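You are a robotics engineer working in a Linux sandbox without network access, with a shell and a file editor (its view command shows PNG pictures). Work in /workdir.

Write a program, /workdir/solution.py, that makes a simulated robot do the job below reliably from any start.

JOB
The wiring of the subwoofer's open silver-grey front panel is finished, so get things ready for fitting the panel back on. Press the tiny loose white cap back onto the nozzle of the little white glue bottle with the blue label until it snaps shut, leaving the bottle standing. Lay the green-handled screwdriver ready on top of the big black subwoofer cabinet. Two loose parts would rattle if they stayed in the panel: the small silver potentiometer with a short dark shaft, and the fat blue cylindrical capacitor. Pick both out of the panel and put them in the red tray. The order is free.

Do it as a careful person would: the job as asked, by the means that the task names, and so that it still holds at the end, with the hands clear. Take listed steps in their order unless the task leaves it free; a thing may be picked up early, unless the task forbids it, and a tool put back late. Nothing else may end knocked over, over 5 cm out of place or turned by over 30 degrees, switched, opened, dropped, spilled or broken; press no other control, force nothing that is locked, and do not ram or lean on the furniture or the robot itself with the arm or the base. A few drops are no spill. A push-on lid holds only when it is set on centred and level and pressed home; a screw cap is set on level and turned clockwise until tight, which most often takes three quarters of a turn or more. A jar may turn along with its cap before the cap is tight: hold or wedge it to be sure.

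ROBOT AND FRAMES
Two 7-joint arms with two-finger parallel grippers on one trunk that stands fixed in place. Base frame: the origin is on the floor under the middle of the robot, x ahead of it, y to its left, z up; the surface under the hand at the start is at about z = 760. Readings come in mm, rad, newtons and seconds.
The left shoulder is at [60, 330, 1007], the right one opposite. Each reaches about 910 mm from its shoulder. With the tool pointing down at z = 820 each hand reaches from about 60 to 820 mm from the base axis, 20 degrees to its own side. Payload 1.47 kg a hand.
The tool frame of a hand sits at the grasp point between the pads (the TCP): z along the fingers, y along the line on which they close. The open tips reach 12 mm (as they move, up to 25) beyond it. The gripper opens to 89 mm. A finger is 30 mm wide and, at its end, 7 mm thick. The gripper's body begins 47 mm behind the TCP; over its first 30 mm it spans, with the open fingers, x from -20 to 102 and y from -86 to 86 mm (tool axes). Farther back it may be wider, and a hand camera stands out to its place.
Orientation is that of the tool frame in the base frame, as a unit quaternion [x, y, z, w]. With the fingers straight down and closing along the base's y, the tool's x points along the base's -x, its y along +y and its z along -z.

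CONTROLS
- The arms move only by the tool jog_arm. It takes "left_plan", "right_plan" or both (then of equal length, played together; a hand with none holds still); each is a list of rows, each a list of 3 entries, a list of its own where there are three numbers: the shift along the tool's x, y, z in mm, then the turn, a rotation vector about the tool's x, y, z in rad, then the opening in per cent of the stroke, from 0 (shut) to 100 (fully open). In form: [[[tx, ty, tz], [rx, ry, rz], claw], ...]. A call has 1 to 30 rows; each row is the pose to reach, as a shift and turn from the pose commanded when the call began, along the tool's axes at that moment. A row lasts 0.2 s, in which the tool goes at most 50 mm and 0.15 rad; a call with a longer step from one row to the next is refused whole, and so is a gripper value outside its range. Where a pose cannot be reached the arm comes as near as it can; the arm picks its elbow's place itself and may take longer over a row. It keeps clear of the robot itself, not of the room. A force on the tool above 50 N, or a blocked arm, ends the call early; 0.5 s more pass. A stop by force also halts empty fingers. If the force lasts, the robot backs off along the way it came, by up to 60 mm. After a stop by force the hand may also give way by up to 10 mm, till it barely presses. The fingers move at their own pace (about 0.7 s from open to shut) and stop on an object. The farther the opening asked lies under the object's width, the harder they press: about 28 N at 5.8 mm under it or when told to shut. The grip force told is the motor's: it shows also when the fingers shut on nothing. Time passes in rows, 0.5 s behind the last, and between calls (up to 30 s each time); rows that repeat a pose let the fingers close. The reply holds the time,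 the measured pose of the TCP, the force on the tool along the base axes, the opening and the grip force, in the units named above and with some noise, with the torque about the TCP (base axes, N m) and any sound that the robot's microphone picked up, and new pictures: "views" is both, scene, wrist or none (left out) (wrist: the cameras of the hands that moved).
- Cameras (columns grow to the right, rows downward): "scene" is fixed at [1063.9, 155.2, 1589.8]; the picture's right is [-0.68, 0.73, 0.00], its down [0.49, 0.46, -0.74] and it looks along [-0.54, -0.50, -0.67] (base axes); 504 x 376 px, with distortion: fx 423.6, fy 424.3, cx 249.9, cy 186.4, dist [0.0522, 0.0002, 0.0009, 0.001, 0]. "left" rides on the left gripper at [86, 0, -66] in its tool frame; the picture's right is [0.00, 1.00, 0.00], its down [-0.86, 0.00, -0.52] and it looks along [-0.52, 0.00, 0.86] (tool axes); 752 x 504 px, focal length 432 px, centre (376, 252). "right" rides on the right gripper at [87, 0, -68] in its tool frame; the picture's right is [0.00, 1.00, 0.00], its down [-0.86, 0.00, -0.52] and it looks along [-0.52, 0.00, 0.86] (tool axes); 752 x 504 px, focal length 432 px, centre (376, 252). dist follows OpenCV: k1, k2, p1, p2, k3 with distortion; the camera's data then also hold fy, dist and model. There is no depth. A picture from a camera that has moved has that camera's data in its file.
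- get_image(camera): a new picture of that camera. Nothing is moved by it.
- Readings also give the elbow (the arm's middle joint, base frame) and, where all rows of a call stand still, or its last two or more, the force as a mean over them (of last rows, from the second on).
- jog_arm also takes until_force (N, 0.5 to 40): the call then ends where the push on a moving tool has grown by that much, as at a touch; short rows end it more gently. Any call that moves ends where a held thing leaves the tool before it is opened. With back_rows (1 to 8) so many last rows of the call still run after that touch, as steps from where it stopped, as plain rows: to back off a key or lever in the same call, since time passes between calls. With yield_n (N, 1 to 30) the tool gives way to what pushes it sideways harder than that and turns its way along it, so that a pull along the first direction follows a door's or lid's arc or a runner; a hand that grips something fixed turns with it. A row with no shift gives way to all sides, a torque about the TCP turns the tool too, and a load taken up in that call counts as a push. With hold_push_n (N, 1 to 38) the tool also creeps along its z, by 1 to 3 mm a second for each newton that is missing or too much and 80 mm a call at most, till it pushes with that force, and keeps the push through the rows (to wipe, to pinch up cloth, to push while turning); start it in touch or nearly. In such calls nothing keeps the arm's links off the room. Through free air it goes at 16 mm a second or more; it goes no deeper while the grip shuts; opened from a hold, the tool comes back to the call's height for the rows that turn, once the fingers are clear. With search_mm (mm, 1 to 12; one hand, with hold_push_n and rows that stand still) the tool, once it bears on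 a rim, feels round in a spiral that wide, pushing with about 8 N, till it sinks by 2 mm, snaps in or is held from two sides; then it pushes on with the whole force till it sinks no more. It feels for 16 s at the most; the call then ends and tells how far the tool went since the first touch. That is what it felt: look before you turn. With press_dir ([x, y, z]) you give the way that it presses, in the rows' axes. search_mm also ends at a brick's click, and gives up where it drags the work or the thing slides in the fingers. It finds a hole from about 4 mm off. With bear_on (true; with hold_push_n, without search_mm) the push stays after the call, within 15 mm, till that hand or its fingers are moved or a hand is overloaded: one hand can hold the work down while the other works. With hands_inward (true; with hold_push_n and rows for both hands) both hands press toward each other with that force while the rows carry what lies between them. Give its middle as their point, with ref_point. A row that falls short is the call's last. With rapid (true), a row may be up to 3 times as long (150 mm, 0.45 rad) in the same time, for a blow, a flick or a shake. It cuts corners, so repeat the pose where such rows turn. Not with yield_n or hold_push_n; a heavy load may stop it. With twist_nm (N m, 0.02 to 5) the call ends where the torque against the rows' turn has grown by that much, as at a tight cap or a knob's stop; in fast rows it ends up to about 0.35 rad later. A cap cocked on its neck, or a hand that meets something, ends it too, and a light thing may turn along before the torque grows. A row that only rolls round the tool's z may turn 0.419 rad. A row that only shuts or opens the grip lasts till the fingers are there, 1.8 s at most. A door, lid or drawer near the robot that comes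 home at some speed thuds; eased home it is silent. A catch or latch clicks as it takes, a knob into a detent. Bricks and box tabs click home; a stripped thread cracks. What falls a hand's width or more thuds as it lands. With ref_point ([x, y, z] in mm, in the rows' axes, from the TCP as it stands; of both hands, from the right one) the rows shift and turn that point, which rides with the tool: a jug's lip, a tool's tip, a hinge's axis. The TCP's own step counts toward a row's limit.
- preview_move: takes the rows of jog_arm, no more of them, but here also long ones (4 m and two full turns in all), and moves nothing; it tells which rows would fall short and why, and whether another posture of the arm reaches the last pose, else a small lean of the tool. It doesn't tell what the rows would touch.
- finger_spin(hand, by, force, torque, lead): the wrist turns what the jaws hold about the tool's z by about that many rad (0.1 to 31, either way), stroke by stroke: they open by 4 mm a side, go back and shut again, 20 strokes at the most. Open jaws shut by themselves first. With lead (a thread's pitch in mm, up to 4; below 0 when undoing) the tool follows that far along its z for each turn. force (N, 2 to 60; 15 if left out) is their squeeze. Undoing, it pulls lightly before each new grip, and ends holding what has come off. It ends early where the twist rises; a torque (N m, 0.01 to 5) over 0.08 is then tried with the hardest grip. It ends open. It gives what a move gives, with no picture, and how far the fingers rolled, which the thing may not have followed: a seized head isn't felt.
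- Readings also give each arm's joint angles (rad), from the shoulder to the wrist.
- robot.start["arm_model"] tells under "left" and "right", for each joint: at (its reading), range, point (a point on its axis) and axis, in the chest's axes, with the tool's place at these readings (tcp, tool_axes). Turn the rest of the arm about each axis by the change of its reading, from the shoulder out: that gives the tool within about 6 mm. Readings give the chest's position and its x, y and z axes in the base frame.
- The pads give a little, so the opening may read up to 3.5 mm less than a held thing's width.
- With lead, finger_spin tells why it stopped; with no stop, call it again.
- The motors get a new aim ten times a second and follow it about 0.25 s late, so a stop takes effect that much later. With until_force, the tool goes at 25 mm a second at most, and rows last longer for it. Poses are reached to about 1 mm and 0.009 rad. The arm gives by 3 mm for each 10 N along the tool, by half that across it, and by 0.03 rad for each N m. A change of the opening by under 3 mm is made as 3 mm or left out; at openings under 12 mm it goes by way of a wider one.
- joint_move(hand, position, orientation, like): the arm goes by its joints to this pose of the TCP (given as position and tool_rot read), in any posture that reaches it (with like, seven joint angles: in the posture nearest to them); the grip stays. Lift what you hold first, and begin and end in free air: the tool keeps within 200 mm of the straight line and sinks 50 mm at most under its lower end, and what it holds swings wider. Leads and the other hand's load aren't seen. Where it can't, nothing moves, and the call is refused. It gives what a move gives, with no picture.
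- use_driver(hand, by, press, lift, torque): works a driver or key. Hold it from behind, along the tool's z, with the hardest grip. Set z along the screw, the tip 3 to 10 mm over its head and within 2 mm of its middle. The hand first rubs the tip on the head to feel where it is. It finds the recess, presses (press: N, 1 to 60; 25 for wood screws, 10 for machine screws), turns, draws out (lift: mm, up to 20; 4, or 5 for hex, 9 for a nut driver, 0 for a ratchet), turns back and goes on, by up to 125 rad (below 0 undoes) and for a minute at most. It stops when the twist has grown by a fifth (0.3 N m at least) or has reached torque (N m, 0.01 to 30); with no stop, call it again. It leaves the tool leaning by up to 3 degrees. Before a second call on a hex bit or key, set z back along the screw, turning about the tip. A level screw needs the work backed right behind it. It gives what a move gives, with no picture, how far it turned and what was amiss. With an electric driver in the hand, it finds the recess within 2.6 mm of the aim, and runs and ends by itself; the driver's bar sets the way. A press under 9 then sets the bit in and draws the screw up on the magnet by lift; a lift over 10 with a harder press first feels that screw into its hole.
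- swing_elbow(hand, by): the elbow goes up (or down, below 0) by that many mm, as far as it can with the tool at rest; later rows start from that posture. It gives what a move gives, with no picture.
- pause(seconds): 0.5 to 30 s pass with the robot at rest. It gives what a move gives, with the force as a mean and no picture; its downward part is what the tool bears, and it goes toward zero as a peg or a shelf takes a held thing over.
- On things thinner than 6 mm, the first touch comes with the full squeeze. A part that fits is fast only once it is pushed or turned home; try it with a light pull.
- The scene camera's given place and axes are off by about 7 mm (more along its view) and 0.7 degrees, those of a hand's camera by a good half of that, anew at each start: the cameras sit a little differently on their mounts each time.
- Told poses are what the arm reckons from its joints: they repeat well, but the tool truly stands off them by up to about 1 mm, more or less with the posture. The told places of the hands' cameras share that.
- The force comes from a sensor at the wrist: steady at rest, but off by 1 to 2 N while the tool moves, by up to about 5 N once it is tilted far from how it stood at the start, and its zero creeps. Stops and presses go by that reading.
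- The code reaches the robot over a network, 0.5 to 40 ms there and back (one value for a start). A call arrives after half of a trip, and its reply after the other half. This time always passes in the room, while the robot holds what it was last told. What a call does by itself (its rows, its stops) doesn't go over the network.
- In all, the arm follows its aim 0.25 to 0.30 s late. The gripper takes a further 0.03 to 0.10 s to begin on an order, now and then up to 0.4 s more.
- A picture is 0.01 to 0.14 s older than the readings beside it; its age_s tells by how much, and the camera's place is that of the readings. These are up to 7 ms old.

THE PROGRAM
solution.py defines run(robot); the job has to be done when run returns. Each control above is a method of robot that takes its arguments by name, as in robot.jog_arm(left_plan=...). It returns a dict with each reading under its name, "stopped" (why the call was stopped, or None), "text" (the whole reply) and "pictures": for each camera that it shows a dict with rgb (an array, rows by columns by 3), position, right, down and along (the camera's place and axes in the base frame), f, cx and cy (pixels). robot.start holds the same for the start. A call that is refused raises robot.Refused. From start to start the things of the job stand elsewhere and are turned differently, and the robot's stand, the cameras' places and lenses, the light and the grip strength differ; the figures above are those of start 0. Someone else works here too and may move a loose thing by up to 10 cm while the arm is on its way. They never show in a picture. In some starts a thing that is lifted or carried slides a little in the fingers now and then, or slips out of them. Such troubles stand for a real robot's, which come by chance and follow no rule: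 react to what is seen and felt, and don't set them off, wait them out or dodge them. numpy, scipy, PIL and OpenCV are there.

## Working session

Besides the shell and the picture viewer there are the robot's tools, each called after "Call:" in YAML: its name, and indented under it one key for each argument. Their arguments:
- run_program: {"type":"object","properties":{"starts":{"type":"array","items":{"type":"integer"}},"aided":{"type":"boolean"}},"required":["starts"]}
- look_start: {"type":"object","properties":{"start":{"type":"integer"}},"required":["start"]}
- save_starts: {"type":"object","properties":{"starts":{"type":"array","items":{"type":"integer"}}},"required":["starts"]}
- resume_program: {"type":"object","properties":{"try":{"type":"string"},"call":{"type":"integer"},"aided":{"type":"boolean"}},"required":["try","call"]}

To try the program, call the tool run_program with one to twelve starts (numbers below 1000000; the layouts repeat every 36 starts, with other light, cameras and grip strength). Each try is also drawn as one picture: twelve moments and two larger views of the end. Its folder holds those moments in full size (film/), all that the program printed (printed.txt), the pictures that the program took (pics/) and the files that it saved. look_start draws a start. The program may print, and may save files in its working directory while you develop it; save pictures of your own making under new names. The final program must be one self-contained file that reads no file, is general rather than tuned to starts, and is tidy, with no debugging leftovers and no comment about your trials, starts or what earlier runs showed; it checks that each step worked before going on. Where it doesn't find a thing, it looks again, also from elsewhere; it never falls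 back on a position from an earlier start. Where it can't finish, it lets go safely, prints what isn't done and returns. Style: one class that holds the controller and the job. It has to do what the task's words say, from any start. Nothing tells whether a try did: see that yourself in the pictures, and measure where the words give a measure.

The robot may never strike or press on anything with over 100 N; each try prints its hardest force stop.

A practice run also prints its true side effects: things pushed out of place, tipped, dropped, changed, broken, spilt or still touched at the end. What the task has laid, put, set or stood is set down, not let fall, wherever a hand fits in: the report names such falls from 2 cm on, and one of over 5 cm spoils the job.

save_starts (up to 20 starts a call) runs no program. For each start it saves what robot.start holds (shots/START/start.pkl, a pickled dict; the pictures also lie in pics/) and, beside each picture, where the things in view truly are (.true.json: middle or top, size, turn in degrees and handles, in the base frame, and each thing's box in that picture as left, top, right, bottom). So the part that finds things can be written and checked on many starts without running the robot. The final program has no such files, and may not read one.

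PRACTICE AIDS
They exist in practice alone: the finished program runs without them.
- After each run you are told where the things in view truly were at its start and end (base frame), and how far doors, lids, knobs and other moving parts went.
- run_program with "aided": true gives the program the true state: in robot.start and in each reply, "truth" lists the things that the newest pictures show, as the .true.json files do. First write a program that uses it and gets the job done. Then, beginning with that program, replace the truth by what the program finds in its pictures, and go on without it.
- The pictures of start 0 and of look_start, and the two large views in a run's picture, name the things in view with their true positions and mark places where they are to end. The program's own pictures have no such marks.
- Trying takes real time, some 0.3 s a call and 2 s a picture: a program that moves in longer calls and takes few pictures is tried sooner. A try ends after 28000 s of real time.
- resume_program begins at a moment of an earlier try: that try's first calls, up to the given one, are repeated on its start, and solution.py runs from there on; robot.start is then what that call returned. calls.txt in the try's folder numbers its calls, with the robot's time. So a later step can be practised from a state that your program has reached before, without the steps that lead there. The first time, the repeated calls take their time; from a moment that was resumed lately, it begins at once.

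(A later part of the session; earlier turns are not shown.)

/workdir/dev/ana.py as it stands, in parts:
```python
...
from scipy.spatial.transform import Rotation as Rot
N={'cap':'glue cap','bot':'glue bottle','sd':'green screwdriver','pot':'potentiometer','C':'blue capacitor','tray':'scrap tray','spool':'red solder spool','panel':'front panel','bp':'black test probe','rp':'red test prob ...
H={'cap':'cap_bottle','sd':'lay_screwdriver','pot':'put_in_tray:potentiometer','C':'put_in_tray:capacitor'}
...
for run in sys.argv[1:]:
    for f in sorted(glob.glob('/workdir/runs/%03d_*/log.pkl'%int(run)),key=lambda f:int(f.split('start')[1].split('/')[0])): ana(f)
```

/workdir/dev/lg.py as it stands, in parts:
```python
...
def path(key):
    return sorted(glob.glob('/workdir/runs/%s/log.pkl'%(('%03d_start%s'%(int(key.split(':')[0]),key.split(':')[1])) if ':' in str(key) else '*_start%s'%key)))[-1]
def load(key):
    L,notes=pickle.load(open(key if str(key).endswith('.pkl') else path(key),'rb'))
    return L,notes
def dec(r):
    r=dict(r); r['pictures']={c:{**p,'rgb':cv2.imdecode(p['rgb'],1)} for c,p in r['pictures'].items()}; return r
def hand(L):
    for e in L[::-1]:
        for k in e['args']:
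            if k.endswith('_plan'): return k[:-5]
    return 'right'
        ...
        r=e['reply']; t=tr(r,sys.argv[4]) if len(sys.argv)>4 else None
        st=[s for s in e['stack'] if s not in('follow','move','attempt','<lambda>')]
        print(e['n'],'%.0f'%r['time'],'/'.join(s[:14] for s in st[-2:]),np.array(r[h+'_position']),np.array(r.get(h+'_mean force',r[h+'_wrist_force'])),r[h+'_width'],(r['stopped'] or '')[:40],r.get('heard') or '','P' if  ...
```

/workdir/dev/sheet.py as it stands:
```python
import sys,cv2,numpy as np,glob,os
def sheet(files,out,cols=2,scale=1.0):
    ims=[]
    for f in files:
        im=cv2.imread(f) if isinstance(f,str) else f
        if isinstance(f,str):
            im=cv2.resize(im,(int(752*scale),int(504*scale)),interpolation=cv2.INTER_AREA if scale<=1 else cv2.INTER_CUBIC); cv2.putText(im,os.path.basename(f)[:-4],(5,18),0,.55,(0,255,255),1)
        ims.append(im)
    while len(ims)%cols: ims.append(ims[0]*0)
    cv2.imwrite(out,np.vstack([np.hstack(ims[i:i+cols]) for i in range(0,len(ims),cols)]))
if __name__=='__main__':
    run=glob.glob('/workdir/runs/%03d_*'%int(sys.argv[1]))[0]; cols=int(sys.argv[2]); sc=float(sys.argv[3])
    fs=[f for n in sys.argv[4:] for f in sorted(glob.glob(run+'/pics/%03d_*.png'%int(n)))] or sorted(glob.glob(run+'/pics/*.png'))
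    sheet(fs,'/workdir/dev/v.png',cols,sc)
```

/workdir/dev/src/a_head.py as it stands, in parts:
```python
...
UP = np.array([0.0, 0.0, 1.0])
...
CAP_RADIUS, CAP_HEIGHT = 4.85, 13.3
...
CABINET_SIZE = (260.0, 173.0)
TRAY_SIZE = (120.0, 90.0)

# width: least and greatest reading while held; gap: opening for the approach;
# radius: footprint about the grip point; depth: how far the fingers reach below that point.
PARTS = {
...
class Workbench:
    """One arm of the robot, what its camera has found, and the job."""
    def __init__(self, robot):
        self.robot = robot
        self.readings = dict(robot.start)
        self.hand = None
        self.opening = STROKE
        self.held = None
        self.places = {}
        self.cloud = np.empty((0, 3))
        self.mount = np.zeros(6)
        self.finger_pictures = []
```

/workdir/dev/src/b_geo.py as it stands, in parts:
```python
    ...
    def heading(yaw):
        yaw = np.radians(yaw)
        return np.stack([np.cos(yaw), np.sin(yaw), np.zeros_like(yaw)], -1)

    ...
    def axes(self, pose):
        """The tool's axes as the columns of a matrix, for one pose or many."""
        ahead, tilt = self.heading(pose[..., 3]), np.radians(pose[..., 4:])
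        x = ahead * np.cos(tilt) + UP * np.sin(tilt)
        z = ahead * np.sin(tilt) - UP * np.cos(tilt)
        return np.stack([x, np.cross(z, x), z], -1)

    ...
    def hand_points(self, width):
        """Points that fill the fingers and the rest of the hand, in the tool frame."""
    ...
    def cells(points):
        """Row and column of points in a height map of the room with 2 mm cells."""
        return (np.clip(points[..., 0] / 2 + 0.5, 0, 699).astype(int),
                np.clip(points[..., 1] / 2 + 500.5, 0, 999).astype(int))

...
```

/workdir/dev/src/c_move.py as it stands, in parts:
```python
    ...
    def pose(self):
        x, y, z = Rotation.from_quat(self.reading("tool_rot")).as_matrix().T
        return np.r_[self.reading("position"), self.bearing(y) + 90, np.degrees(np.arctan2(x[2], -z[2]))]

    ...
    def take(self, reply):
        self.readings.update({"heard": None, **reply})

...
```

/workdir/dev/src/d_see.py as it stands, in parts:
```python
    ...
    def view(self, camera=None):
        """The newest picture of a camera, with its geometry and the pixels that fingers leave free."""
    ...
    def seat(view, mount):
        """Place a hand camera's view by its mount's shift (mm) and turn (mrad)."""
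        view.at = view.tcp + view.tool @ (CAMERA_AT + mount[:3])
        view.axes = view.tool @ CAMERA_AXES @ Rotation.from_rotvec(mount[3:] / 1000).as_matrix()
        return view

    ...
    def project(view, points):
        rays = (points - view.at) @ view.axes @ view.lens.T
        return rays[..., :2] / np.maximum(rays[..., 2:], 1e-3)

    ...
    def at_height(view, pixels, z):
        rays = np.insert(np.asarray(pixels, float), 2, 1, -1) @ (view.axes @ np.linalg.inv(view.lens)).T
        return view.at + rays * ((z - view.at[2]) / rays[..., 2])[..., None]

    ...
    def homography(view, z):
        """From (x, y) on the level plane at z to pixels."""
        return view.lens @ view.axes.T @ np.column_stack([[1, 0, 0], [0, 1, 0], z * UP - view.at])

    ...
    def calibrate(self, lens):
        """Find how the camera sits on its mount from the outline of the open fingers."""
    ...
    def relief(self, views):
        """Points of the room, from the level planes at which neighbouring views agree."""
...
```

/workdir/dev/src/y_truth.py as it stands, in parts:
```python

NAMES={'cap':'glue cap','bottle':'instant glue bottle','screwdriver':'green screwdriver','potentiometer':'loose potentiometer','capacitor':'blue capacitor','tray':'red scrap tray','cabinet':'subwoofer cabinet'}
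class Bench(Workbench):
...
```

```bash
cd /workdir/dev; cat > ds.py <<'E'
from lg import *
import types,os,time
from types import SimpleNamespace as Record
from sheet import sheet
def module():
    S=types.ModuleType('S'); src=open('/workdir/dev/main.py').read() if os.path.exists('/workdir/dev/main.py') else ''.join(open(f).read() for f in sorted(glob.glob('/workdir/dev/src/[a-e]*.py')))
    open('/tmp/S.py','w').write(src); exec(compile(src,'/tmp/S.py','exec'),S.__dict__); return S
S=module()
NAMES={'cap':'glue cap','bottle':'instant glue bottle','screwdriver':'green screwdriver','potentiometer':'loose potentiometer','capacitor':'blue capacitor','tray':'red scrap tray','cabinet':'subwoofer cabinet'}
def true(T,name):
    t=T.get(NAMES[name]); hd=S.Workbench.heading
    if not t: return None
    at=np.array(t.get('centre',t.get('top')),float); yaw=t['yaw']
    if name=='cap': at[2]+=.4
    if name=='bottle': at[2]=861
    if name=='screwdriver': at-=42*hd(yaw)
    if name in('capacitor','cabinet','potentiometer'): yaw+=90
    if name=='potentiometer': at[2]-=6.5; at+=2.7*hd(yaw)
    if name=='cabinet': at[2]=993
    return Record(at=at,yaw=yaw,tilt=t.get('tilt'))
def groups(key):
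    """yields bench, list of groups (tag, n, views, truth)"""
    L,_=load(key); h=hand(L); w=S.Workbench(Record(start=dec(L[0]['reply']))); G=[]; T={}
    for e in L[::-1]:
        for t in e['reply'].get('truth') or []:
            if 'size' in t and ('centre' in t or 'tray' in t['name']): T[t['name']]=t
    G.append(Record(tag='start',n=0,views=[w.view(c) for c in('scene','left','right')],T=dict(T))); w.hand=h
    for e in L[1:]:
        for t in e['reply'].get('truth') or []:
            if 'size' in t and ('centre' in t or 'tray' in t['name']): T[t['name']]=t
        if h not in e['reply']['pictures']: continue
        w.take(dec(e['reply'])); v=w.view(); v.n=e['n']; v.width=e['reply'][h+'_width']; st=[s for s in e['stack'] if s not in('follow','move','attempt','<lambda>','travel')]; tag='/'.join(st)
        if 'inspect' in st and G[-1].tag==tag and len(G[-1].views)<3:
            g=G[-1]; g.views.append(v); g.T=dict(T)
            if len(g.views)==3 and v.width>85:
                w.finger_pictures+=[cv2.cvtColor(v.rgb,cv2.COLOR_RGB2GRAY) for v in g.views]
                if len(w.finger_pictures)<=15: w.calibrate(v.lens)
                for v in g.views: w.seat(v,w.mount)
        else: G.append(Record(tag=tag,n=e['n'],views=[v],T=dict(T)))
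    return w,G
def keys(*runs): return [f for r in runs for f in sorted(glob.glob('/workdir/runs/%03d_*/log.pkl'%r),key=lambda f:int(f.split('start')[1].split('/')[0]))]
def crop(v,at,half,px=160):
    s=2*half/px; M=S.Workbench.homography(v,at[2])@np.array([[s,0,at[0]-half+s/2],[0,-s,at[1]+half-s/2],[0,0,1]])
    return cv2.warpPerspective(v.rgb,M,(px,px),flags=cv2.WARP_INVERSE_MAP|cv2.INTER_CUBIC)[...,::-1].copy()
def label(im,t): cv2.putText(im,str(t),(3,12),0,.4,(0,255,255),1); return im
E
cat > t.py <<'E'
from ds import *
ims=[]
for k in keys(7,8)[::2]:
    w,G=groups(k); print(k.split('/')[-2],w.mount)
    D={}
    for g in G: D.setdefault(g.tag,[]).append(g)
    def f(sub,i=0): return [v for t,v in D.items() if t.endswith(sub)][0][i]
    for sub,i,name,dz,vs in(('locate:bottle/inspect',0,'bottle',0,(0,1)),('cap_bottle',0,'bottle',0,(0,)),('locate:bottle/inspect',1,'bottle',4,(1,)),('locate:cap/inspect',0,'bottle',0,(1,)),('locate:cap/inspect',0,'cap',6.6,(1,)),('locate:potentiometer/inspect',0,'potentiometer',3,(0,1)),('pick:potentiometer',0,'potentiometer',3,(0,)),('locate:potentiometer/inspect',1,'potentiometer',3,(1,))):
        g=f(sub,i)
        for j in vs: ims.append(crop(g.views[j],true(g.T,name).at+[0,0,dz],20))
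sheet(ims,'v.png',10)
E
python3 t.py
```

```text
007_start0 [ 3.7  4.8 -5.   0.7  2.7 -2.7]
008_start1 [ 0.8 -0.2 -0.8  2.   1.6 -0.1]
008_start3 [ 6.1  2.5 -7.4 -3.1 -0.4 -6. ]
008_start5 [-1.2  2.4 -2.2  2.3 -3.2 -4.4]
008_start8 [-0.5 -2.8  0.6  0.7 -3.2 -6.3]
008_start11 [ 1.5 -2.2  7.1  5.6 -0.5  0.4]
008_start13 [-0.2 -5.   0.6  0.1 -0.7 -6.5]
```

View /workdir/dev/v.png

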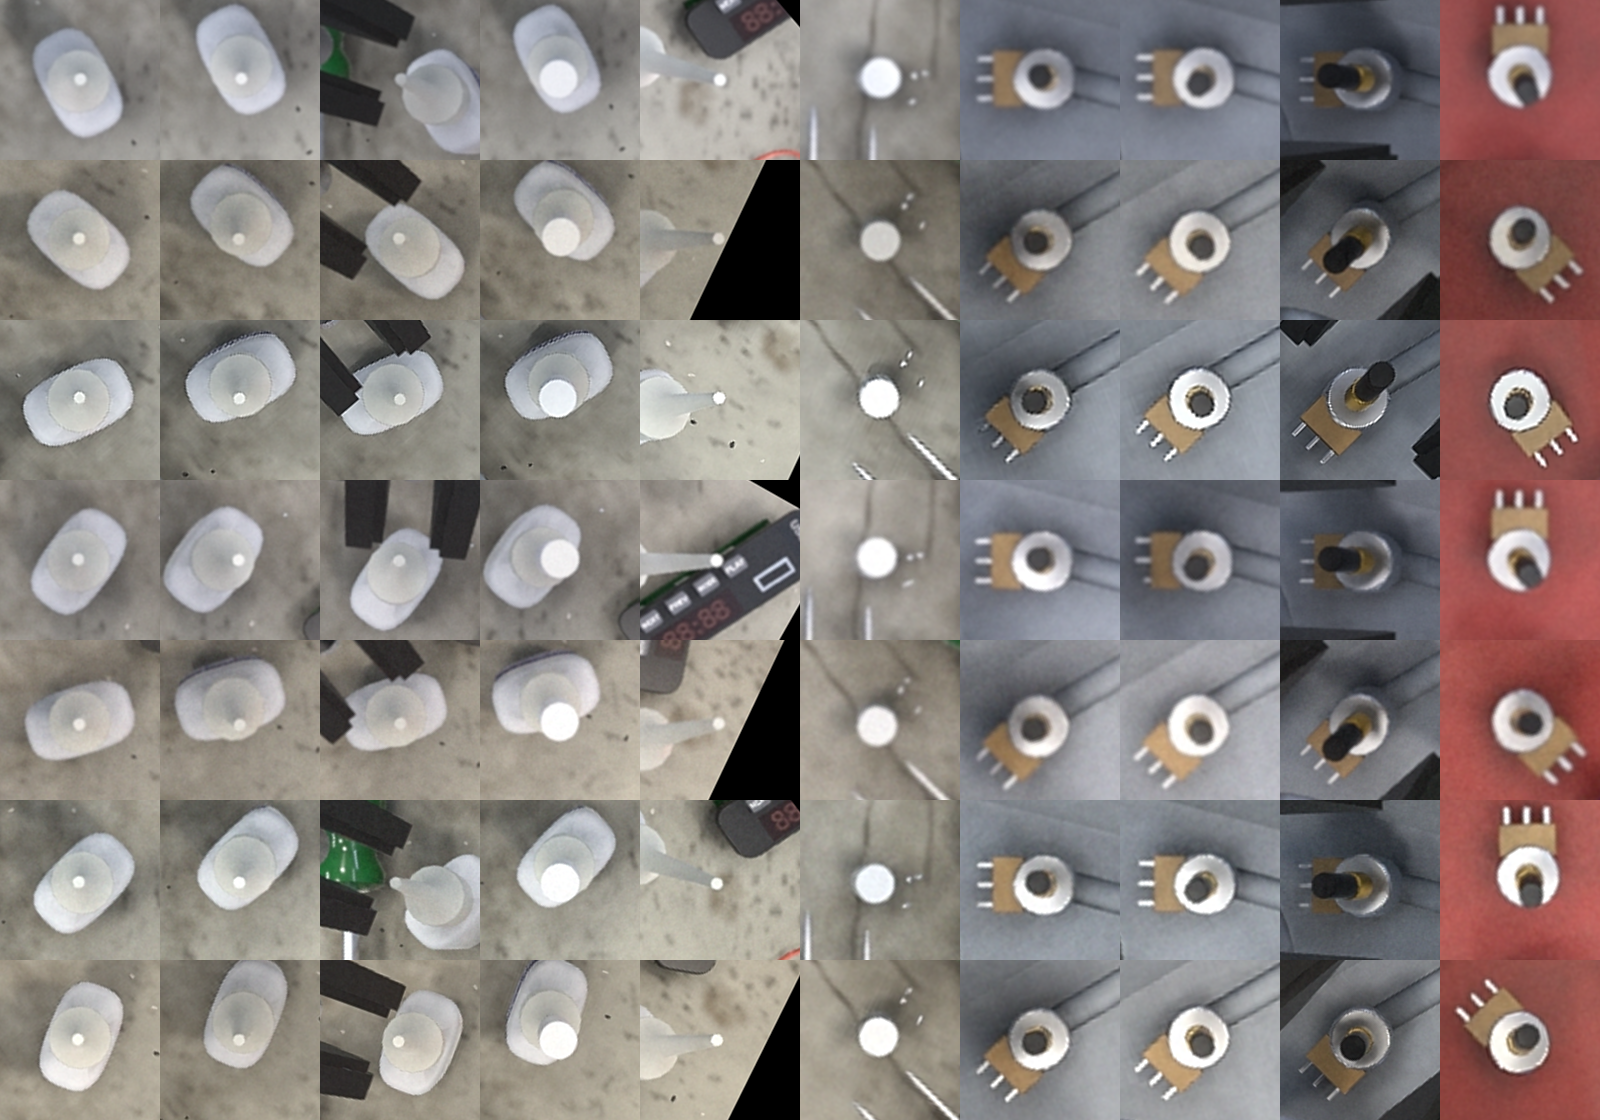

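```bash
cd /workdir/dev; cat > src/d_xfind.py <<'E'
    # ---------------------------------------------------------------- finding

    @staticmethod
    def tints(view):
        """How light, cool, blue, green, red and tan each pixel is, as one tall image."""
        if not hasattr(view, "tints"):
            r, g, b = cv2.split(cv2.GaussianBlur(view.rgb.astype(np.float32), (0, 0), 0.8))
            colours = [b - (r + g) / 2, b - np.maximum(r, g), g - np.maximum(r, b),
                       r - np.maximum(g, b), np.minimum(r, 1.3 * g) - b]
            tints = np.array([np.log(np.minimum(g, b) + 15), *(colours / (r + g + b + 30))])
            tints[:, cv2.erode(view.free, None, borderValue=0) == 0] = np.nan
            view.tints = tints
        return view.tints

    @classmethod
    def outlines(cls):
        """The edges by which each thing is known, about its grip point, with x along its length."""
        def edges(points, along, radius, tint, contrast, kind=RISE):
            return np.array([[*point, *way, radius, tint, contrast, kind]
                             for point, way in zip(points, np.broadcast_to(along, np.shape(points)))])

        def rod(begin, end, radius, count, *look):
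            points, along = np.linspace(begin, end, count), np.subtract(end, begin)
            return np.vstack([edges(points, side * along, radius, *look) for side in (1, -1)])

        def ring(middle, radius, count, *look, arc=180):
            turns = np.linspace(-arc, arc, 2 * count + 1)[1::2]
            return edges(middle + radius * cls.heading(turns), radius * cls.heading(turns + 90), 0, *look)

        def box(middle, size, counts, *look):
            sides = []
            for turn, half, length, count in zip((0, 90, 180, 270), 2 * size, 2 * size[::-1], 2 * counts):
                along = cls.heading(turn + 90)
                points = middle + half / 2 * cls.heading(turn) + np.outer(np.linspace(-0.38, 0.38, count), length * along)
                sides.extend(edges(points, along, 0, *look))
            return np.array(sides)

        def thing(tint, mark, size, slack, turns, *parts):
            return Record(tint=tint, mark=np.array(mark), size=size, slack=slack, turns=np.array(turns), edges=np.vstack(parts))

        origin = np.zeros(3)
        body = ring(-48 * UP, np.array([19, 12, 0]), 14, COOL, 0.012)
        return {
            "cap": thing(LIGHT, 6.6 * UP, 3, 1.6, [0], ring(6.6 * UP, CAP_RADIUS, 20, LIGHT, 0.1),
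                         ring(6.6 * UP, 1.8, 6, LIGHT, 0.1, FLAT)),
            "bottle": thing(LIGHT, origin, 1, 1.2, range(0, 180, 15), ring(origin, 1.35, 14, LIGHT, 0.04), body),
            "capped bottle": thing(LIGHT, 4 * UP, 3, 1.6, range(0, 180, 15), ring(4 * UP, CAP_RADIUS, 20, LIGHT, 0.06), body),
            "potentiometer": thing(TAN, (-10, 0, 0), 3, 2, range(0, 360, 15), ring(3 * UP, 7.6, 16, LIGHT, 0.12),
                                   ring(19 * UP, 2.9, 8, LIGHT, -0.2), box((-10, 0, 0), (6, 14), (5, 3), TAN, 0.04)),
            "capacitor": thing(BLUE, origin, 9, 4, range(0, 180, 15), rod((-16, 0, 0), (16, 0, 0), 10.5, 8, BLUE, 0.12),
                               box(origin, (41, 18), (5, 0), BLUE, 0.12)),
            "screwdriver": thing(GREEN, (-6, 0, 0), 20, 5, range(0, 360, 10), rod((-36, 0, 0), (12, 0, 0), 12.5, 8, GREEN, 0.07),
                                 rod((25, 0, 0), (29, 0, 0), 9.5, 2, GREEN, 0.07), box(origin, (87, 16), (4, 0), GREEN, 0.07),
                                 rod((55, 0, 0), (115, 0, 0), 2.8, 6, COOL, 0.02)),
            "tray": thing(RED, origin, 35, 10, range(0, 180, 15), box(origin, TRAY_SIZE, (8, 10), RED, 0.08)),
            "cabinet": thing(LIGHT, (-95, 0, 0), 28, 12, range(0, 360, 6), box(origin, CABINET_SIZE, (8, 12), LIGHT, 0.15, EDGE),
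                             ring((-130, 0, 0), 78, 16, LIGHT, 0.2, arc=75), box((40, 0, 0), (140, 135), (5, 5), LIGHT, 0.06, FLAT)),
        }

    def match(self, shape, views, guesses, slack):
        """How well the views show the outline at each guess (x, y, z, yaw), at most 1."""
        radius, tint, contrast, kind = shape.edges[:, 6:].T
        turn = Rotation.from_rotvec(guesses[:, 3:] * UP, degrees=True).as_matrix().mT
        points, along = guesses[:, None, :3] + shape.edges[:, :3] @ turn, shape.edges[:, 3:6] @ turn
        scores = []
        for view in views:
            outward = np.cross(points - view.at, along)
            outward /= np.linalg.norm(outward, axis=-1, keepdims=True) + 1e-9
            height, width = view.free.shape
            sides = []
            for reach in (radius - slack, radius + slack):
                pixels = np.clip(self.project(view, points + reach[:, None] * outward), 0, [width - 1, height - 1])
                pixels[..., 1] += tint * height
                sides.append(cv2.remap(self.tints(view).reshape(-1, width), pixels.astype(np.float32), None, cv2.INTER_LINEAR))
            rise = (sides[0] - sides[1]) / contrast
            rise /= 1 + abs(rise)
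            scores.append(np.select([kind == EDGE, kind == FLAT], [abs(rise), 1 - 2 * abs(rise)], rise))
        scores = np.hstack(scores)
        shown = np.isfinite(scores).sum(1)
        return np.nansum(scores, 1) / np.maximum(shown, len(radius) * (0.35 + 0.35 * len(views)))

    def guesses(self, shape, views, heights):
        """Places and turns of a thing that would explain the blobs of its colour."""
        guesses = []
        for view in views:
            image = self.tints(view)[shape.tint]
            image = np.nan_to_num(image, nan=np.nanmedian(image))
            size = shape.size * view.lens[0, 0] * -view.axes[2, 2] / max(view.at[2] - np.mean(heights), 50)
            blobs = cv2.GaussianBlur(image, (0, 0), size) - cv2.GaussianBlur(image, (0, 0), 1.6 * size)
            rows, columns = np.nonzero(blobs == cv2.dilate(blobs, np.ones((5, 5))))
            pixels = np.c_[columns, rows][np.argsort(-blobs[rows, columns])[:int(8 + 400 / shape.size ** 2)]]
            for z in heights:
                marks = self.at_height(view, pixels, z + shape.mark[2]) - shape.mark[2] * UP
                guesses += [np.insert(marks - shape.mark[0] * self.heading(yaw), 3, yaw, 1) for yaw in shape.turns]
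        return np.vstack(guesses)

    def refine(self, shape, views, guess, level=False):
        """Climb from a guess to the best match near it; with level, its height is kept."""
        sight = guess[:3] - np.mean([view.at for view in views], 0)
        ways = [[1, 0, 0, 0], [0, 1, 0, 0]]
        if not level:
            ways.append(np.r_[4 * sight / np.linalg.norm(sight), 0])
        if len(shape.turns) > 1:
            ways.append([0, 0, 0, 80 / abs(shape.edges[:, :2]).max()])
        steps = (np.indices([3] * len(ways)).reshape(len(ways), -1).T - 1) @ np.array(ways)
        for slack, step in shape.slack * np.array([(1, 0.8)] * 3 + [(0.8, 0.4)] * 2 + [(0.6, 0.2)] * 2 + [(0.6, 0.07)] * 3):
            guesses = guess + step * steps
            guess = guesses[self.match(shape, views, guesses, slack).argmax()]
        return Record(at=guess[:3], yaw=guess[3], score=self.match(shape, views, guess[None], 0.8 * shape.slack)[0])

    def find(self, name, views, heights, keep=None):
        shape = self.shapes[name]
        guesses = self.guesses(shape, views, heights)
        if keep: guesses = guesses[keep(guesses)]
        scores = np.hstack([self.match(shape, views, batch, shape.slack) for batch in np.array_split(guesses, 8)])
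        return max((self.refine(shape, views, guess, len(heights) == 1) for guess in guesses[np.argsort(-scores)[:12]]), key=lambda place: place.score)

E
python3 - <<'E'
s=open('/workdir/dev/src/a_head.py').read()
s=s.replace("\n# width: least","\nLIGHT, COOL, BLUE, GREEN, RED, TAN = range(6)\nRISE, EDGE, FLAT = range(3)\n\n# width: least").replace("        self.places = {}\n","        self.shapes = self.outlines()\n        self.places = {}\n")
open('/workdir/dev/src/a_head.py','w').write(s)
E
cat > ev.py <<'E'
from ds import *
HS={'cap':[766.7,776,786],'bottle':[861],'capped bottle':[861],'potentiometer':[764,773,782],'capacitor':[772,785],'screwdriver':[774],'tray':[785],'cabinet':[993]}
names=sys.argv[1].split(','); R={}
for k in keys(7,8)[::int(sys.argv[2])]:
    w,G=groups(k); D={}
    for g in G: D.setdefault(g.tag,[]).append(g)
    def f(sub,i=0): return [v for t,v in D.items() if t.endswith(sub)][0][i]
    for name,sub,i in (('cap','inspect',2),('cap','locate:cap/inspect',0),('bottle','inspect',2),('bottle','locate:cap/inspect',0),('bottle','locate:bottle/inspect',0),('capped bottle','locate:bottle/inspect',1),('potentiometer','inspect',2),('potentiometer','locate:potentiometer/inspect',0),('potentiometer','locate:potentiometer/inspect',1),('capacitor','start',0),('capacitor','inspect',2),('capacitor','locate:capacitor/inspect',0),('capacitor','locate:capacitor/inspect',1),('screwdriver','start',0),('screwdriver','inspect',2),('screwdriver','locate:screwdriver/inspect',0),('tray','start',0),('tray','inspect',0),('cabinet','start',0),('cabinet','inspect',1)):
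        if name not in names and names!=['all']: continue
        g=f(sub,i); t=true(g.T,name.split()[-1])
        if t is None: continue
        t0=time.time(); p=w.find(name,g.views,HS[name]); dt=time.time()-t0
        sz=w.shapes[name].slack*8
        q=w.find(name,g.views,HS[name],lambda x:np.linalg.norm(x[:,:2]-t.at[:2],axis=1)>sz)
        per=360 if name in('cabinet','screwdriver','potentiometer') else 180
        R.setdefault((name,sub,i),[]).append([*(p.at-t.at),(p.yaw-t.yaw+per/2)%per-per/2,p.score,q.score,dt])
for k,v in R.items():
    v=np.array(v); print(k,'t%.1f'%v[:,6].mean()); print('   xy',np.hypot(v[:,0],v[:,1]),'z',v[:,2].round().astype(int),'yaw',v[:,3].astype(int)); print('   sc',(v[:,4]*100).astype(int),'false',(v[:,5]*100).astype(int))
E
time python3 ev.py all 3
```

```text
('cap', 'inspect', 2) t0.1
   xy [2.  1.1 1.4 2.1 1. ] z [-1 -2 -1 -1  0] yaw [-90 -90 -90  45  45]
   sc [74 81 75 82 82] false [67 67 66 66 67]
('cap', 'locate:cap/inspect', 0) t0.1
   xy [0.5 0.9 0.9 0.9 0.7] z [-1 -1  1 -1  1] yaw [-90 -90 -90  45  45]
   sc [86 88 86 88 88] false [71 73 72 68 61]
('bottle', 'inspect', 2) t0.3
   xy [124.3 152.8 154.5   2.6   1.5] z [0 0 0 0 0] yaw [-8 -1 35 34 -5]
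   sc [48 55 52 57 55] false [48 55 52 51 53]
('bottle', 'locate:cap/inspect', 0) t0.3
   xy [  0.2   1.    0.8   1.6 124.2] z [0 0 0 0 0] yaw [ 44  27 -51   5 -15]
   sc [56 58 57 60 57] false [46 46 48 60 58]
('bottle', 'locate:bottle/inspect', 0) t0.3
   xy [0.4 0.4 0.7 1.8 0.8] z [0 0 0 0 0] yaw [ 0  0 -1  0  1]
   sc [70 69 72 71 70] false [59 55 57 54 50]
('capped bottle', 'locate:bottle/inspect', 1) t0.2
   xy [0.6 0.9 0.4 1.4 0.9] z [0 0 0 0 0] yaw [ 0  0 -1  0 -8]
   sc [73 70 74 74 73] false [56 48 44 49 48]
('potentiometer', 'inspect', 2) t0.4
   xy [1.7 1.3 0.9 2.5 1.5] z [-2 -2 -1 -1 -2] yaw [-3  0 -5  0  0]
   sc [68 70 68 74 75] false [50 51 53 41 42]
('potentiometer', 'locate:potentiometer/inspect', 0) t0.5
   xy [1.  0.9 0.5 1.5 0.5] z [-2 -1 -2 -2 -4] yaw [1 2 1 1 1]
   sc [79 79 79 68 80] false [48 45 48 52 48]
('potentiometer', 'locate:potentiometer/inspect', 1) t0.4
   xy [0.9 1.5 0.2 2.1 0.5] z [-1  1  1 -1  0] yaw [-13   0  -1   0   0]
   sc [66 67 65 76 75] false [39 41 38 41 43]
('capacitor', 'start', 0) t0.2
   xy [ 8.3  9.4  4.5  4.8 11.5] z [-1 -6 11  9 -8] yaw [-4 -2  0  5  1]
   sc [51 51 68 61 49] false [41 37 39 36 39]
('capacitor', 'inspect', 2) t0.2
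   xy [2.  1.2 1.3 1.6 1.3] z [5 5 5 4 4] yaw [1 1 0 1 1]
   sc [76 77 76 76 76] false [51 51 50 57 62]
('capacitor', 'locate:capacitor/inspect', 0) t0.3
   xy [1.3 0.1 1.  0.6 0.9] z [4 4 3 3 5] yaw [0 0 0 0 0]
   sc [77 78 78 77 77] false [51 51 50 50 49]
('capacitor', 'locate:capacitor/inspect', 1) t0.3
   xy [4.4 2.4 1.5 1.9 0.7] z [9 8 4 3 2] yaw [0 1 0 2 0]
   sc [85 85 85 84 83] false [44 48 43 36 35]
('screwdriver', 'start', 0) t0.2
   xy [7.7 2.8 3.4 5.4 6. ] z [0 0 0 0 0] yaw [-3  0 -1  0  0]
   sc [38 38 45 36 40] false [29 28 28 30 40]
('screwdriver', 'inspect', 2) t0.2
   xy [0.8 1.8 1.3 1.9 1.1] z [0 0 0 0 0] yaw [   0    0    0 -178    0]
   sc [62 68 65 46 69] false [33 33 31 34 33]
('screwdriver', 'locate:screwdriver/inspect', 0) t0.3
   xy [  1.1   1.9   2.1   1.  213. ] z [0 0 0 0 0] yaw [  0   0   0 179 168]
   sc [65 70 67 48 51] false [45 44 36 50 53]
('tray', 'start', 0) t0.2
   xy [ 1.2 15.9  6.2  3.3  3.1] z [13 22 22 22 22] yaw [0 1 2 3 4]
   sc [57 49 66 68 49] false [45 49 39 36 39]
('tray', 'inspect', 0) t0.3
   xy [1.5 1.2 2.5 3.8 2.1] z [13 13 13 13 13] yaw [ 0  1 -1 -1 -1]
   sc [67 67 69 72 71] false [33 32 33 36 35]
('cabinet', 'start', 0) t0.3
   xy [ 9.5  8.1  6.9 10.9 54.3] z [0 0 0 0 0] yaw [ 1  1  1  2 18]
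   sc [55 62 69 55 46] false [35 37 38 35 44]
('cabinet', 'inspect', 1) t0.4
   xy [0.3 5.7 5.7 6.4 5.6] z [0 0 0 0 0] yaw [-2  2  0  0  0]
   sc [73 74 70 72 72] false [43 45 41 49 49]
real	1m1.319s
user	1m0.777s
sys	0m0.601s
```

```bash
cd /workdir/dev; cat >> ds.py <<'E'
def draw(w,v,name,p,half,px=320,mark=True):
    sh=w.shapes[name]; turn=S.Rotation.from_rotvec(p.yaw*S.UP,degrees=True).as_matrix().T
    pts=p.at+sh.edges[:,:3]@turn; o=np.cross(pts-v.at,sh.edges[:,3:6]@turn); o/=np.linalg.norm(o,axis=1)[:,None]
    q=w.at_height(v,w.project(v,pts+sh.edges[:,6:7]*o),p.at[2])-p.at; im=crop(v,p.at,half,px)
    if mark:
      for x,y,_ in q: cv2.circle(im,(int(px/2+x/half*px/2),int(px/2-y/half*px/2)),1,(255,0,255),-1)
    return im
E
cat > t.py <<'E'
from ds import *
ims=[]
for k in ('7:0','8:9','8:13'):
    w,G=groups(k); D={}
    for g in G: D.setdefault(g.tag,[]).append(g)
    def f(sub,i=0): return [v for t,v in D.items() if t.endswith(sub)][0][i]
    for sub,i,name,half,j in(('locate:cap/inspect',0,'bottle',60,1),('locate:screwdriver/inspect',0,'screwdriver',100,0),('pick:screwdriver',0,'screwdriver',100,0),('locate:screwdriver/inspect',1,'screwdriver',100,0),('inspect',1,'cabinet',165,0)):
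        g=f(sub,i); ims.append(draw(w,g.views[j],name,true(g.T,name),half,360))
sheet(ims,'v.png',5)
E
python3 t.py
```

```text
(no output)
```

View /workdir/dev/v.png

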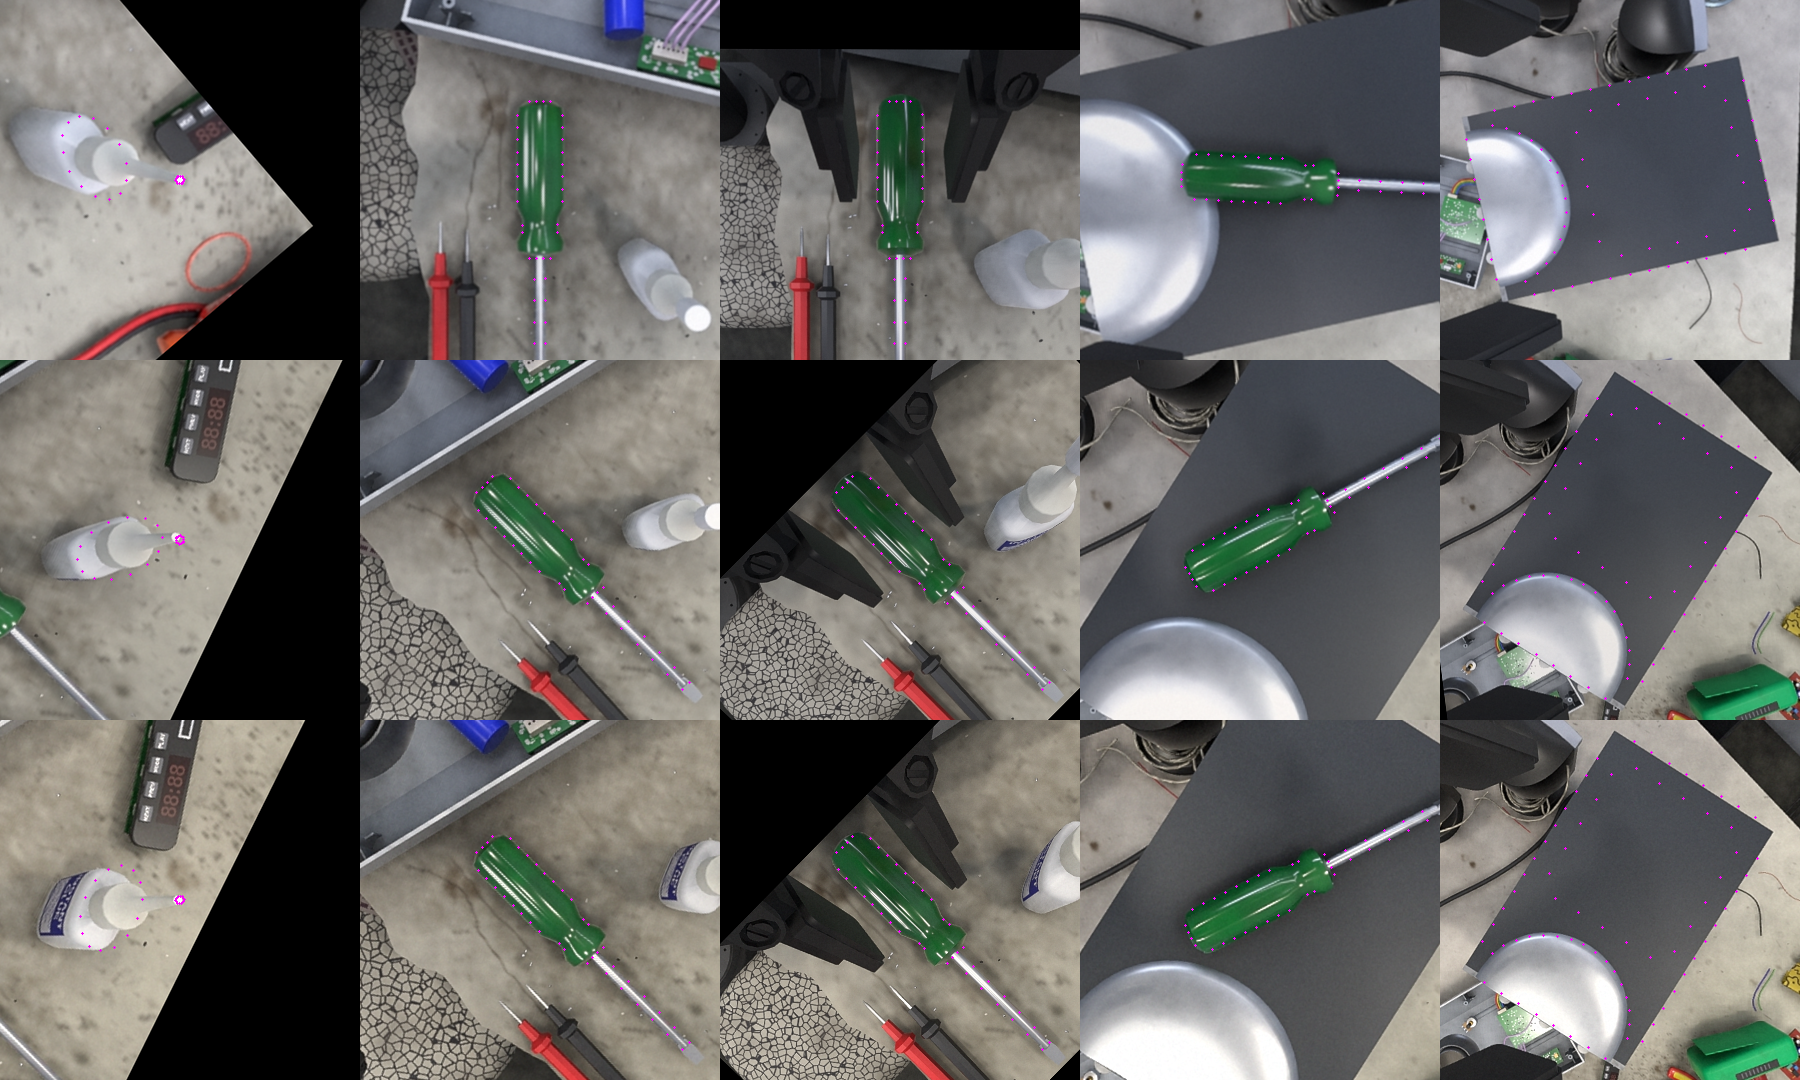

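```bash
cd /workdir/dev; python3 - <<'E'
f='/workdir/dev/src/d_xfind.py'; s=open(f).read()
s=s.replace("""            tints[:, cv2.erode""","""            tints[GREEN] = cv2.morphologyEx(tints[GREEN], cv2.MORPH_CLOSE, np.ones((9, 9)))
            tints[:, cv2.erode""")
s=s.replace("for reach in (radius - slack, radius + slack):","for reach in (np.where(radius > 0, np.maximum(radius - slack, 0), -slack), radius + slack):")
s=s.replace("""        scores = np.hstack(scores)
        shown = np.isfinite(scores).sum(1)
        return np.nansum(scores, 1) / np.maximum(shown, len(radius) * (0.35 + 0.35 * len(views)))""","""        scores = np.stack(scores, 1)
        parts = [np.nansum(part, (1, 2)) / np.maximum(np.isfinite(part).sum((1, 2)), part.shape[2] * 0.3 * (1 + len(views)))
                 for part in np.split(scores, shape.splits, 2)]
        return 0.6 * np.mean(parts, 0) + 0.4 * np.min(parts, 0)""")
s=s.replace("edges=np.vstack(parts))","edges=np.vstack(parts),\n                          splits=np.cumsum([len(part) for part in parts])[:-1])")
a=s.index("        body = ring("); b=s.index("    def match")
s=s[:a]+'''        body = ring(-48 * UP, np.array([19, 12, 0]), 16, COOL, 0.008)
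        lid = (ring(6.6 * UP, CAP_RADIUS, 20, LIGHT, 0.08)[first::4] for first in range(0))
        return {
            "cap": thing(LIGHT, 6.6 * UP, 3, 1.6, [0], *np.split(ring(6.6 * UP, CAP_RADIUS, 24, LIGHT, 0.08), 4),
                         ring(6.6 * UP, 2, 8, LIGHT, 0.15, FLAT), ring(6.6 * UP, CAP_RADIUS, 8, GREEN, 0.1, FLAT)),
            "bottle": thing(LIGHT, origin, 1, 1.2, range(0, 180, 15), *np.split(ring(origin, 1.35, 12, LIGHT, 0.03), 2), body,
                            ring(-25 * UP, 5.5, 12, LIGHT, 0.25, FLAT)),
            "capped bottle": thing(LIGHT, 4 * UP, 3, 1.6, range(0, 180, 15), ring(4 * UP, CAP_RADIUS, 20, LIGHT, 0.05), body,
                                   ring(4 * UP, 2, 8, LIGHT, 0.15, FLAT)),
            "potentiometer": thing(TAN, (-10, 0, 0), 3, 2, range(0, 360, 15), ring(2 * UP, 7.6, 16, LIGHT, 0.1),
                                   ring(18 * UP, 2.9, 8, LIGHT, -0.15), box((-10, 0, 0), (6, 14), (5, 3), TAN, 0.03)),
            "capacitor": thing(BLUE, origin, 9, 4, range(0, 180, 15), *np.split(rod((-17, 0, 0), (17, 0, 0), 10.5, 8, BLUE, 0.12), 2),
                               *np.split(box(5 * UP, (41, 18), (5, 0), BLUE, 0.12), 2)),
            "screwdriver": thing(GREEN, (-6, 0, 0), 20, 5, range(0, 360, 10), rod((-36, 0, 0), (12, 0, 0), 12.5, 8, GREEN, 0.06),
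                                 rod((25, 0, 0), (29, 0, 0), 9.5, 2, GREEN, 0.06), box((-1, 0, 0), (86, 16), (4, 0), GREEN, 0.06),
                                 rod((52, 0, 0), (110, 0, 0), 2.8, 8, LIGHT, 0.1, EDGE)),
            "tray": thing(RED, origin, 35, 10, range(0, 180, 15), *np.split(box(origin, TRAY_SIZE, (9, 9), RED, 0.06), 2)),
            "cabinet": thing(LIGHT, (-95, 0, 0), 28, 12, range(0, 360, 6), box(origin, CABINET_SIZE, (8, 12), LIGHT, 0.15, EDGE),
                             ring((-130, 0, 0), 76, 16, LIGHT, 0.2, arc=75), box((40, 0, 0), (130, 125), (5, 5), LIGHT, 0.1, FLAT)),
        }

'''+s[b:]
open(f,'w').write(s)
E
sed -i 's/CABINET_SIZE = .*/CABINET_SIZE = (258.0, 170.0)/' src/a_head.py
sed -i "s/^for k,v in R.items():/for k,v in R.items():\n    v=np.array(v); d=np.hypot(v[:,0],v[:,1]); print(k[0][:8],k[1][:14],k[2],'xy',np.sort(d)[[len(d)\/\/2,-2,-1]],'z',np.percentile(v[:,2],[0,100]),'yaw',np.sort(abs(v[:,3]))[-2:].astype(int),'sc',np.sort(v[:,4]*100)[[0,1,-1]].astype(int),'false',np.sort(v[:,5]*100)[-2:].astype(int)); continue/" ev.py
time python3 ev.py all 1
```

```text
cap inspect 2 xy [1.5 2.2 3.4] z [-4.6  2.4] yaw [90 90] sc [65 71 82] false [69 69]
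cap locate:cap/ins 0 xy [0.9 1.6 1.9] z [-3.9  0.3] yaw [90 90] sc [83 85 90] false [74 74]
bottle inspect 2 xy [124.  213.1 434.2] z [0. 0.] yaw [77 81] sc [46 48 57] false [53 54]
bottle locate:cap/ins 0 xy [126.  137.9 144.3] z [0. 0.] yaw [77 87] sc [48 49 62] false [61 62]
bottle locate:bottle/ 0 xy [0.9 1.4 1.8] z [0. 0.] yaw [2 2] sc [70 70 76] false [54 58]
capped b locate:bottle/ 1 xy [0.9 1.4 1.6] z [0. 0.] yaw [3 4] sc [72 73 79] false [46 47]
potentio inspect 2 xy [2.  2.4 3.2] z [-2.9  0.2] yaw [1 3] sc [72 72 78] false [56 57]
potentio locate:potenti 0 xy [1.  1.8 2. ] z [-4.9 -0.3] yaw [ 1 11] sc [69 69 83] false [50 51]
potentio locate:potenti 1 xy [0.8 2.1 2.3] z [-10.8   2.4] yaw [24 26] sc [44 49 76] false [42 43]
capacito start 0 xy [ 8.  12.7 12.7] z [-9.8 15.2] yaw [6 9] sc [45 45 67] false [44 45]
capacito inspect 2 xy [1.4 2.1 2.2] z [1.  5.1] yaw [1 1] sc [73 73 75] false [54 56]
capacito locate:capacit 0 xy [0.8 1.5 1.5] z [0.  2.9] yaw [2 2] sc [75 76 77] false [30 32]
capacito locate:capacit 1 xy [1.  2.  2.9] z [0.2 6.4] yaw [1 2] sc [80 82 84] false [39 41]
screwdri start 0 xy [ 5.6  9.1 11.8] z [-0.  0.] yaw [  7 163] sc [34 39 58] false [37 41]
screwdri inspect 2 xy [2.4 3.7 4.2] z [0. 0.] yaw [0 0] sc [65 68 75] false [50 50]
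screwdri locate:screwdr 0 xy [1.  1.6 2.3] z [0. 0.] yaw [0 0] sc [72 73 77] false [50 51]
tray start 0 xy [  7.2  18.8 636.9] z [13. 22.] yaw [17 85] sc [41 45 77] false [48 48]
tray inspect 0 xy [1.2 2.8 9.3] z [13. 13.] yaw [9 9] sc [70 71 79] false [33 33]
cabinet start 0 xy [  8.6  14.5 165.5] z [0. 0.] yaw [  5 178] sc [39 62 74] false [44 48]
cabinet inspect 1 xy [3.1 5.1 6.1] z [0. 0.] yaw [2 2] sc [69 70 76] false [47 52]
real	3m14.368s
user	3m12.754s
sys	0m0.778s
```

```bash
cd /workdir/dev; sed -i 's/np.minimum(r, 1.3 \* g) - b\]/np.minimum(r - b, 2 * (g - b))]/; /lid = (ring/d' src/d_xfind.py; cat > t.py <<'E'
from ds import *
ims=[];hm=[]
for k in keys(7,8):
    w,G=groups(k); D={}
    for g in G: D.setdefault(g.tag,[]).append(g)
    def f(sub,i=0): return [v for t,v in D.items() if t.endswith(sub)][0][i]
    g=f('locate:cap/inspect'); t=true(g.T,'cap'); q=w.find('cap',g.views,[766.7,776,786],lambda x:np.linalg.norm(x[:,:2]-t.at[:2],axis=1)>12)
    ims.append(label(draw(w,g.views[0],'cap',q,20,160),'%.2f z%.0f'%(q.score,q.at[2])))
    g=f('locate:potentiometer/inspect',1); q=w.find('potentiometer',g.views,[764,773,782])
    ims.append(label(draw(w,g.views[0],'potentiometer',q,25,160),'%.2f z%.0f'%(q.score,q.at[2])))
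    g=f('inspect',2); c=w.relief(g.views); H=np.zeros((700,1000),np.float32); np.maximum.at(H,w.cells(c),c[:,2])
    a=cv2.GaussianBlur(np.float32((H>812)&(H<872)),(0,0),4)-3*cv2.GaussianBlur(np.float32(H>815),(0,0),14)
    i,j=np.unravel_index(a.argmax(),a.shape); t=true(g.T,'bottle'); m=a.max(); a[i-15:i+15,j-15:j+15]=0
    print(np.array([i*2,j*2-1000])-t.at[:2],'%.2f %.2f'%(m,a.max()),len(c),end=' | ')
    if len(hm)<3:
        i,j=w.cells(true(g.T,'capacitor').at); hm.append(cv2.resize(cv2.applyColorMap(np.uint8(np.clip((H[i-140:i+140,j-140:j+140]-750)*1.6,0,255)),cv2.COLORMAP_TURBO),(373,373)))
sheet(ims,'v.png',7); a=cv2.imread('v.png'); cv2.imwrite('v.png',np.vstack([a,cv2.resize(np.hstack(hm),(1120,373))]))
E
python3 t.py
```

```text
[-1.  1.] 0.31 0.18 125343 | [-2. -1.] 0.32 0.11 75673 | [-3.  1.] 0.33 0.07 86341 | [-1.  3.] 0.28 0.13 123476 | [-1.  0.] 0.29 0.07 84189 | [-2.  5.] 0.29 0.19 121324 | [1. 6.] 0.27 0.17 107625 | [-3.  3.] 0.27 0.13 92057 | [-2. -3.] 0.28 0.10 84324 | [-4. -1.] 0.30 0.23 99701 | [1. 2.] 0.32 0.16 120320 | [-5. -4.] 0.23 0.15 105044 | [-2.  2.] 0.33 0.07 88054 | [ -7. 148.] 0.52 0.34 90184 | 
```

View /workdir/dev/v.png

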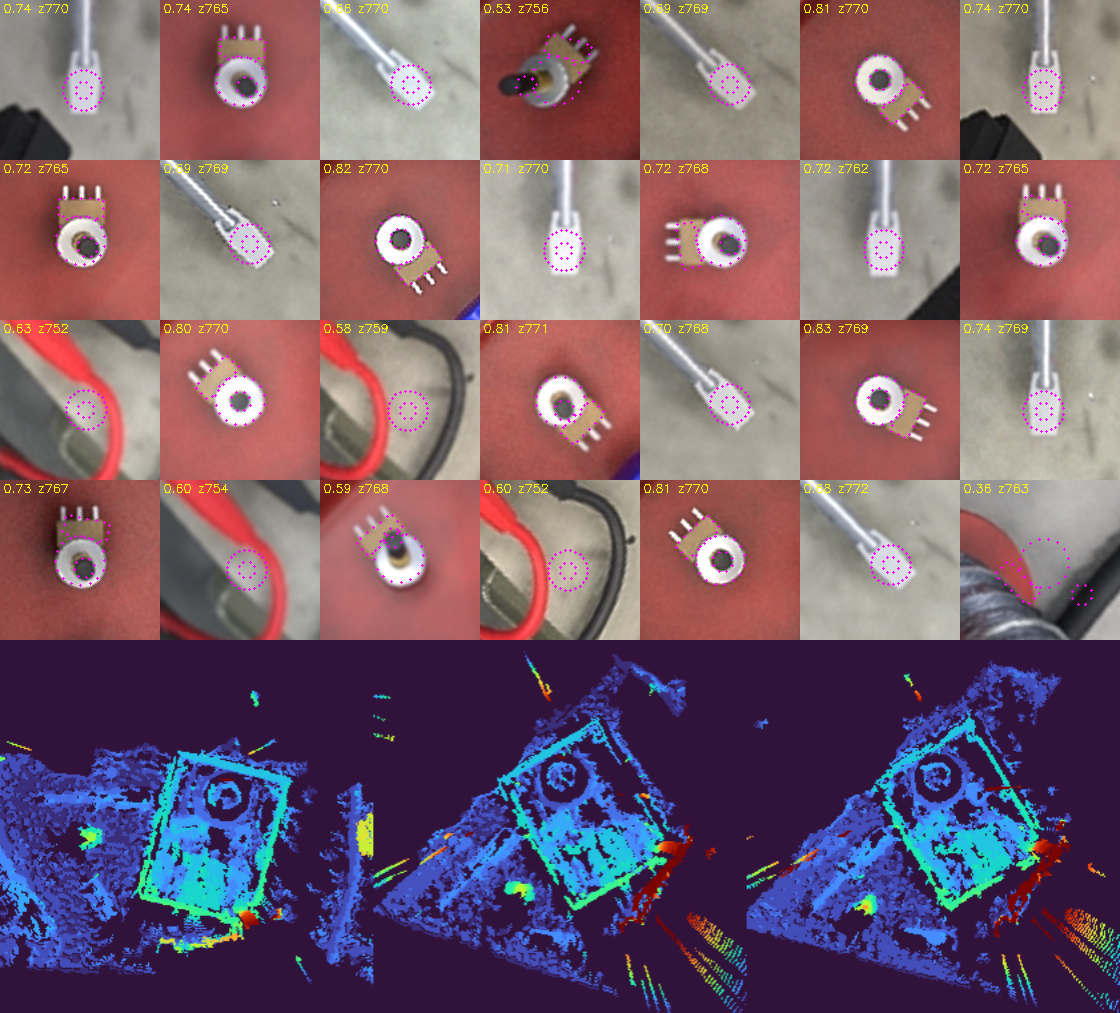

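```bash
cd /workdir/dev; cat > t.py <<'E'
from ds import *
ims=[]
for k in ('8:4','8:14','8:1'):
    w,G=groups(k); L,_=load(k); h=hand(L)
    g=[g for g in G if g.tag.endswith('pick:capacitor')][0]; ims.append(g.views[0].rgb[100:,150:600,::-1].copy())
    w.take(dec(L[g.n+2]['reply'])); P=w.pose(); print(P)
    g=[g for g in G if g.tag.endswith('locate:capacitor/inspect')][0]; t=true(g.T,'capacitor'); im=crop(g.views[0],t.at,60,404)
    f=P[:3]+w.hand_points(32)[0]@w.axes(P).T
    for x,y,z in f-t.at:
        if z<12: cv2.circle(im,(int(202+x/60*202),int(202-y/60*202)),2,(255,0,255) if z<0 else (0,255,255),-1)
    ims.append(np.pad(im,((0,0),(0,46),(0,0))))
sheet(ims[::2]+ims[1::2],'v.png',3)
E
python3 t.py
```

```text
[ 643.7 -359.4  806.5  -89.9   20. ]
[674.5 166.4 805.9 -44.9  20.1]
[673.9 166.  805.4 -44.7   9.8]
```

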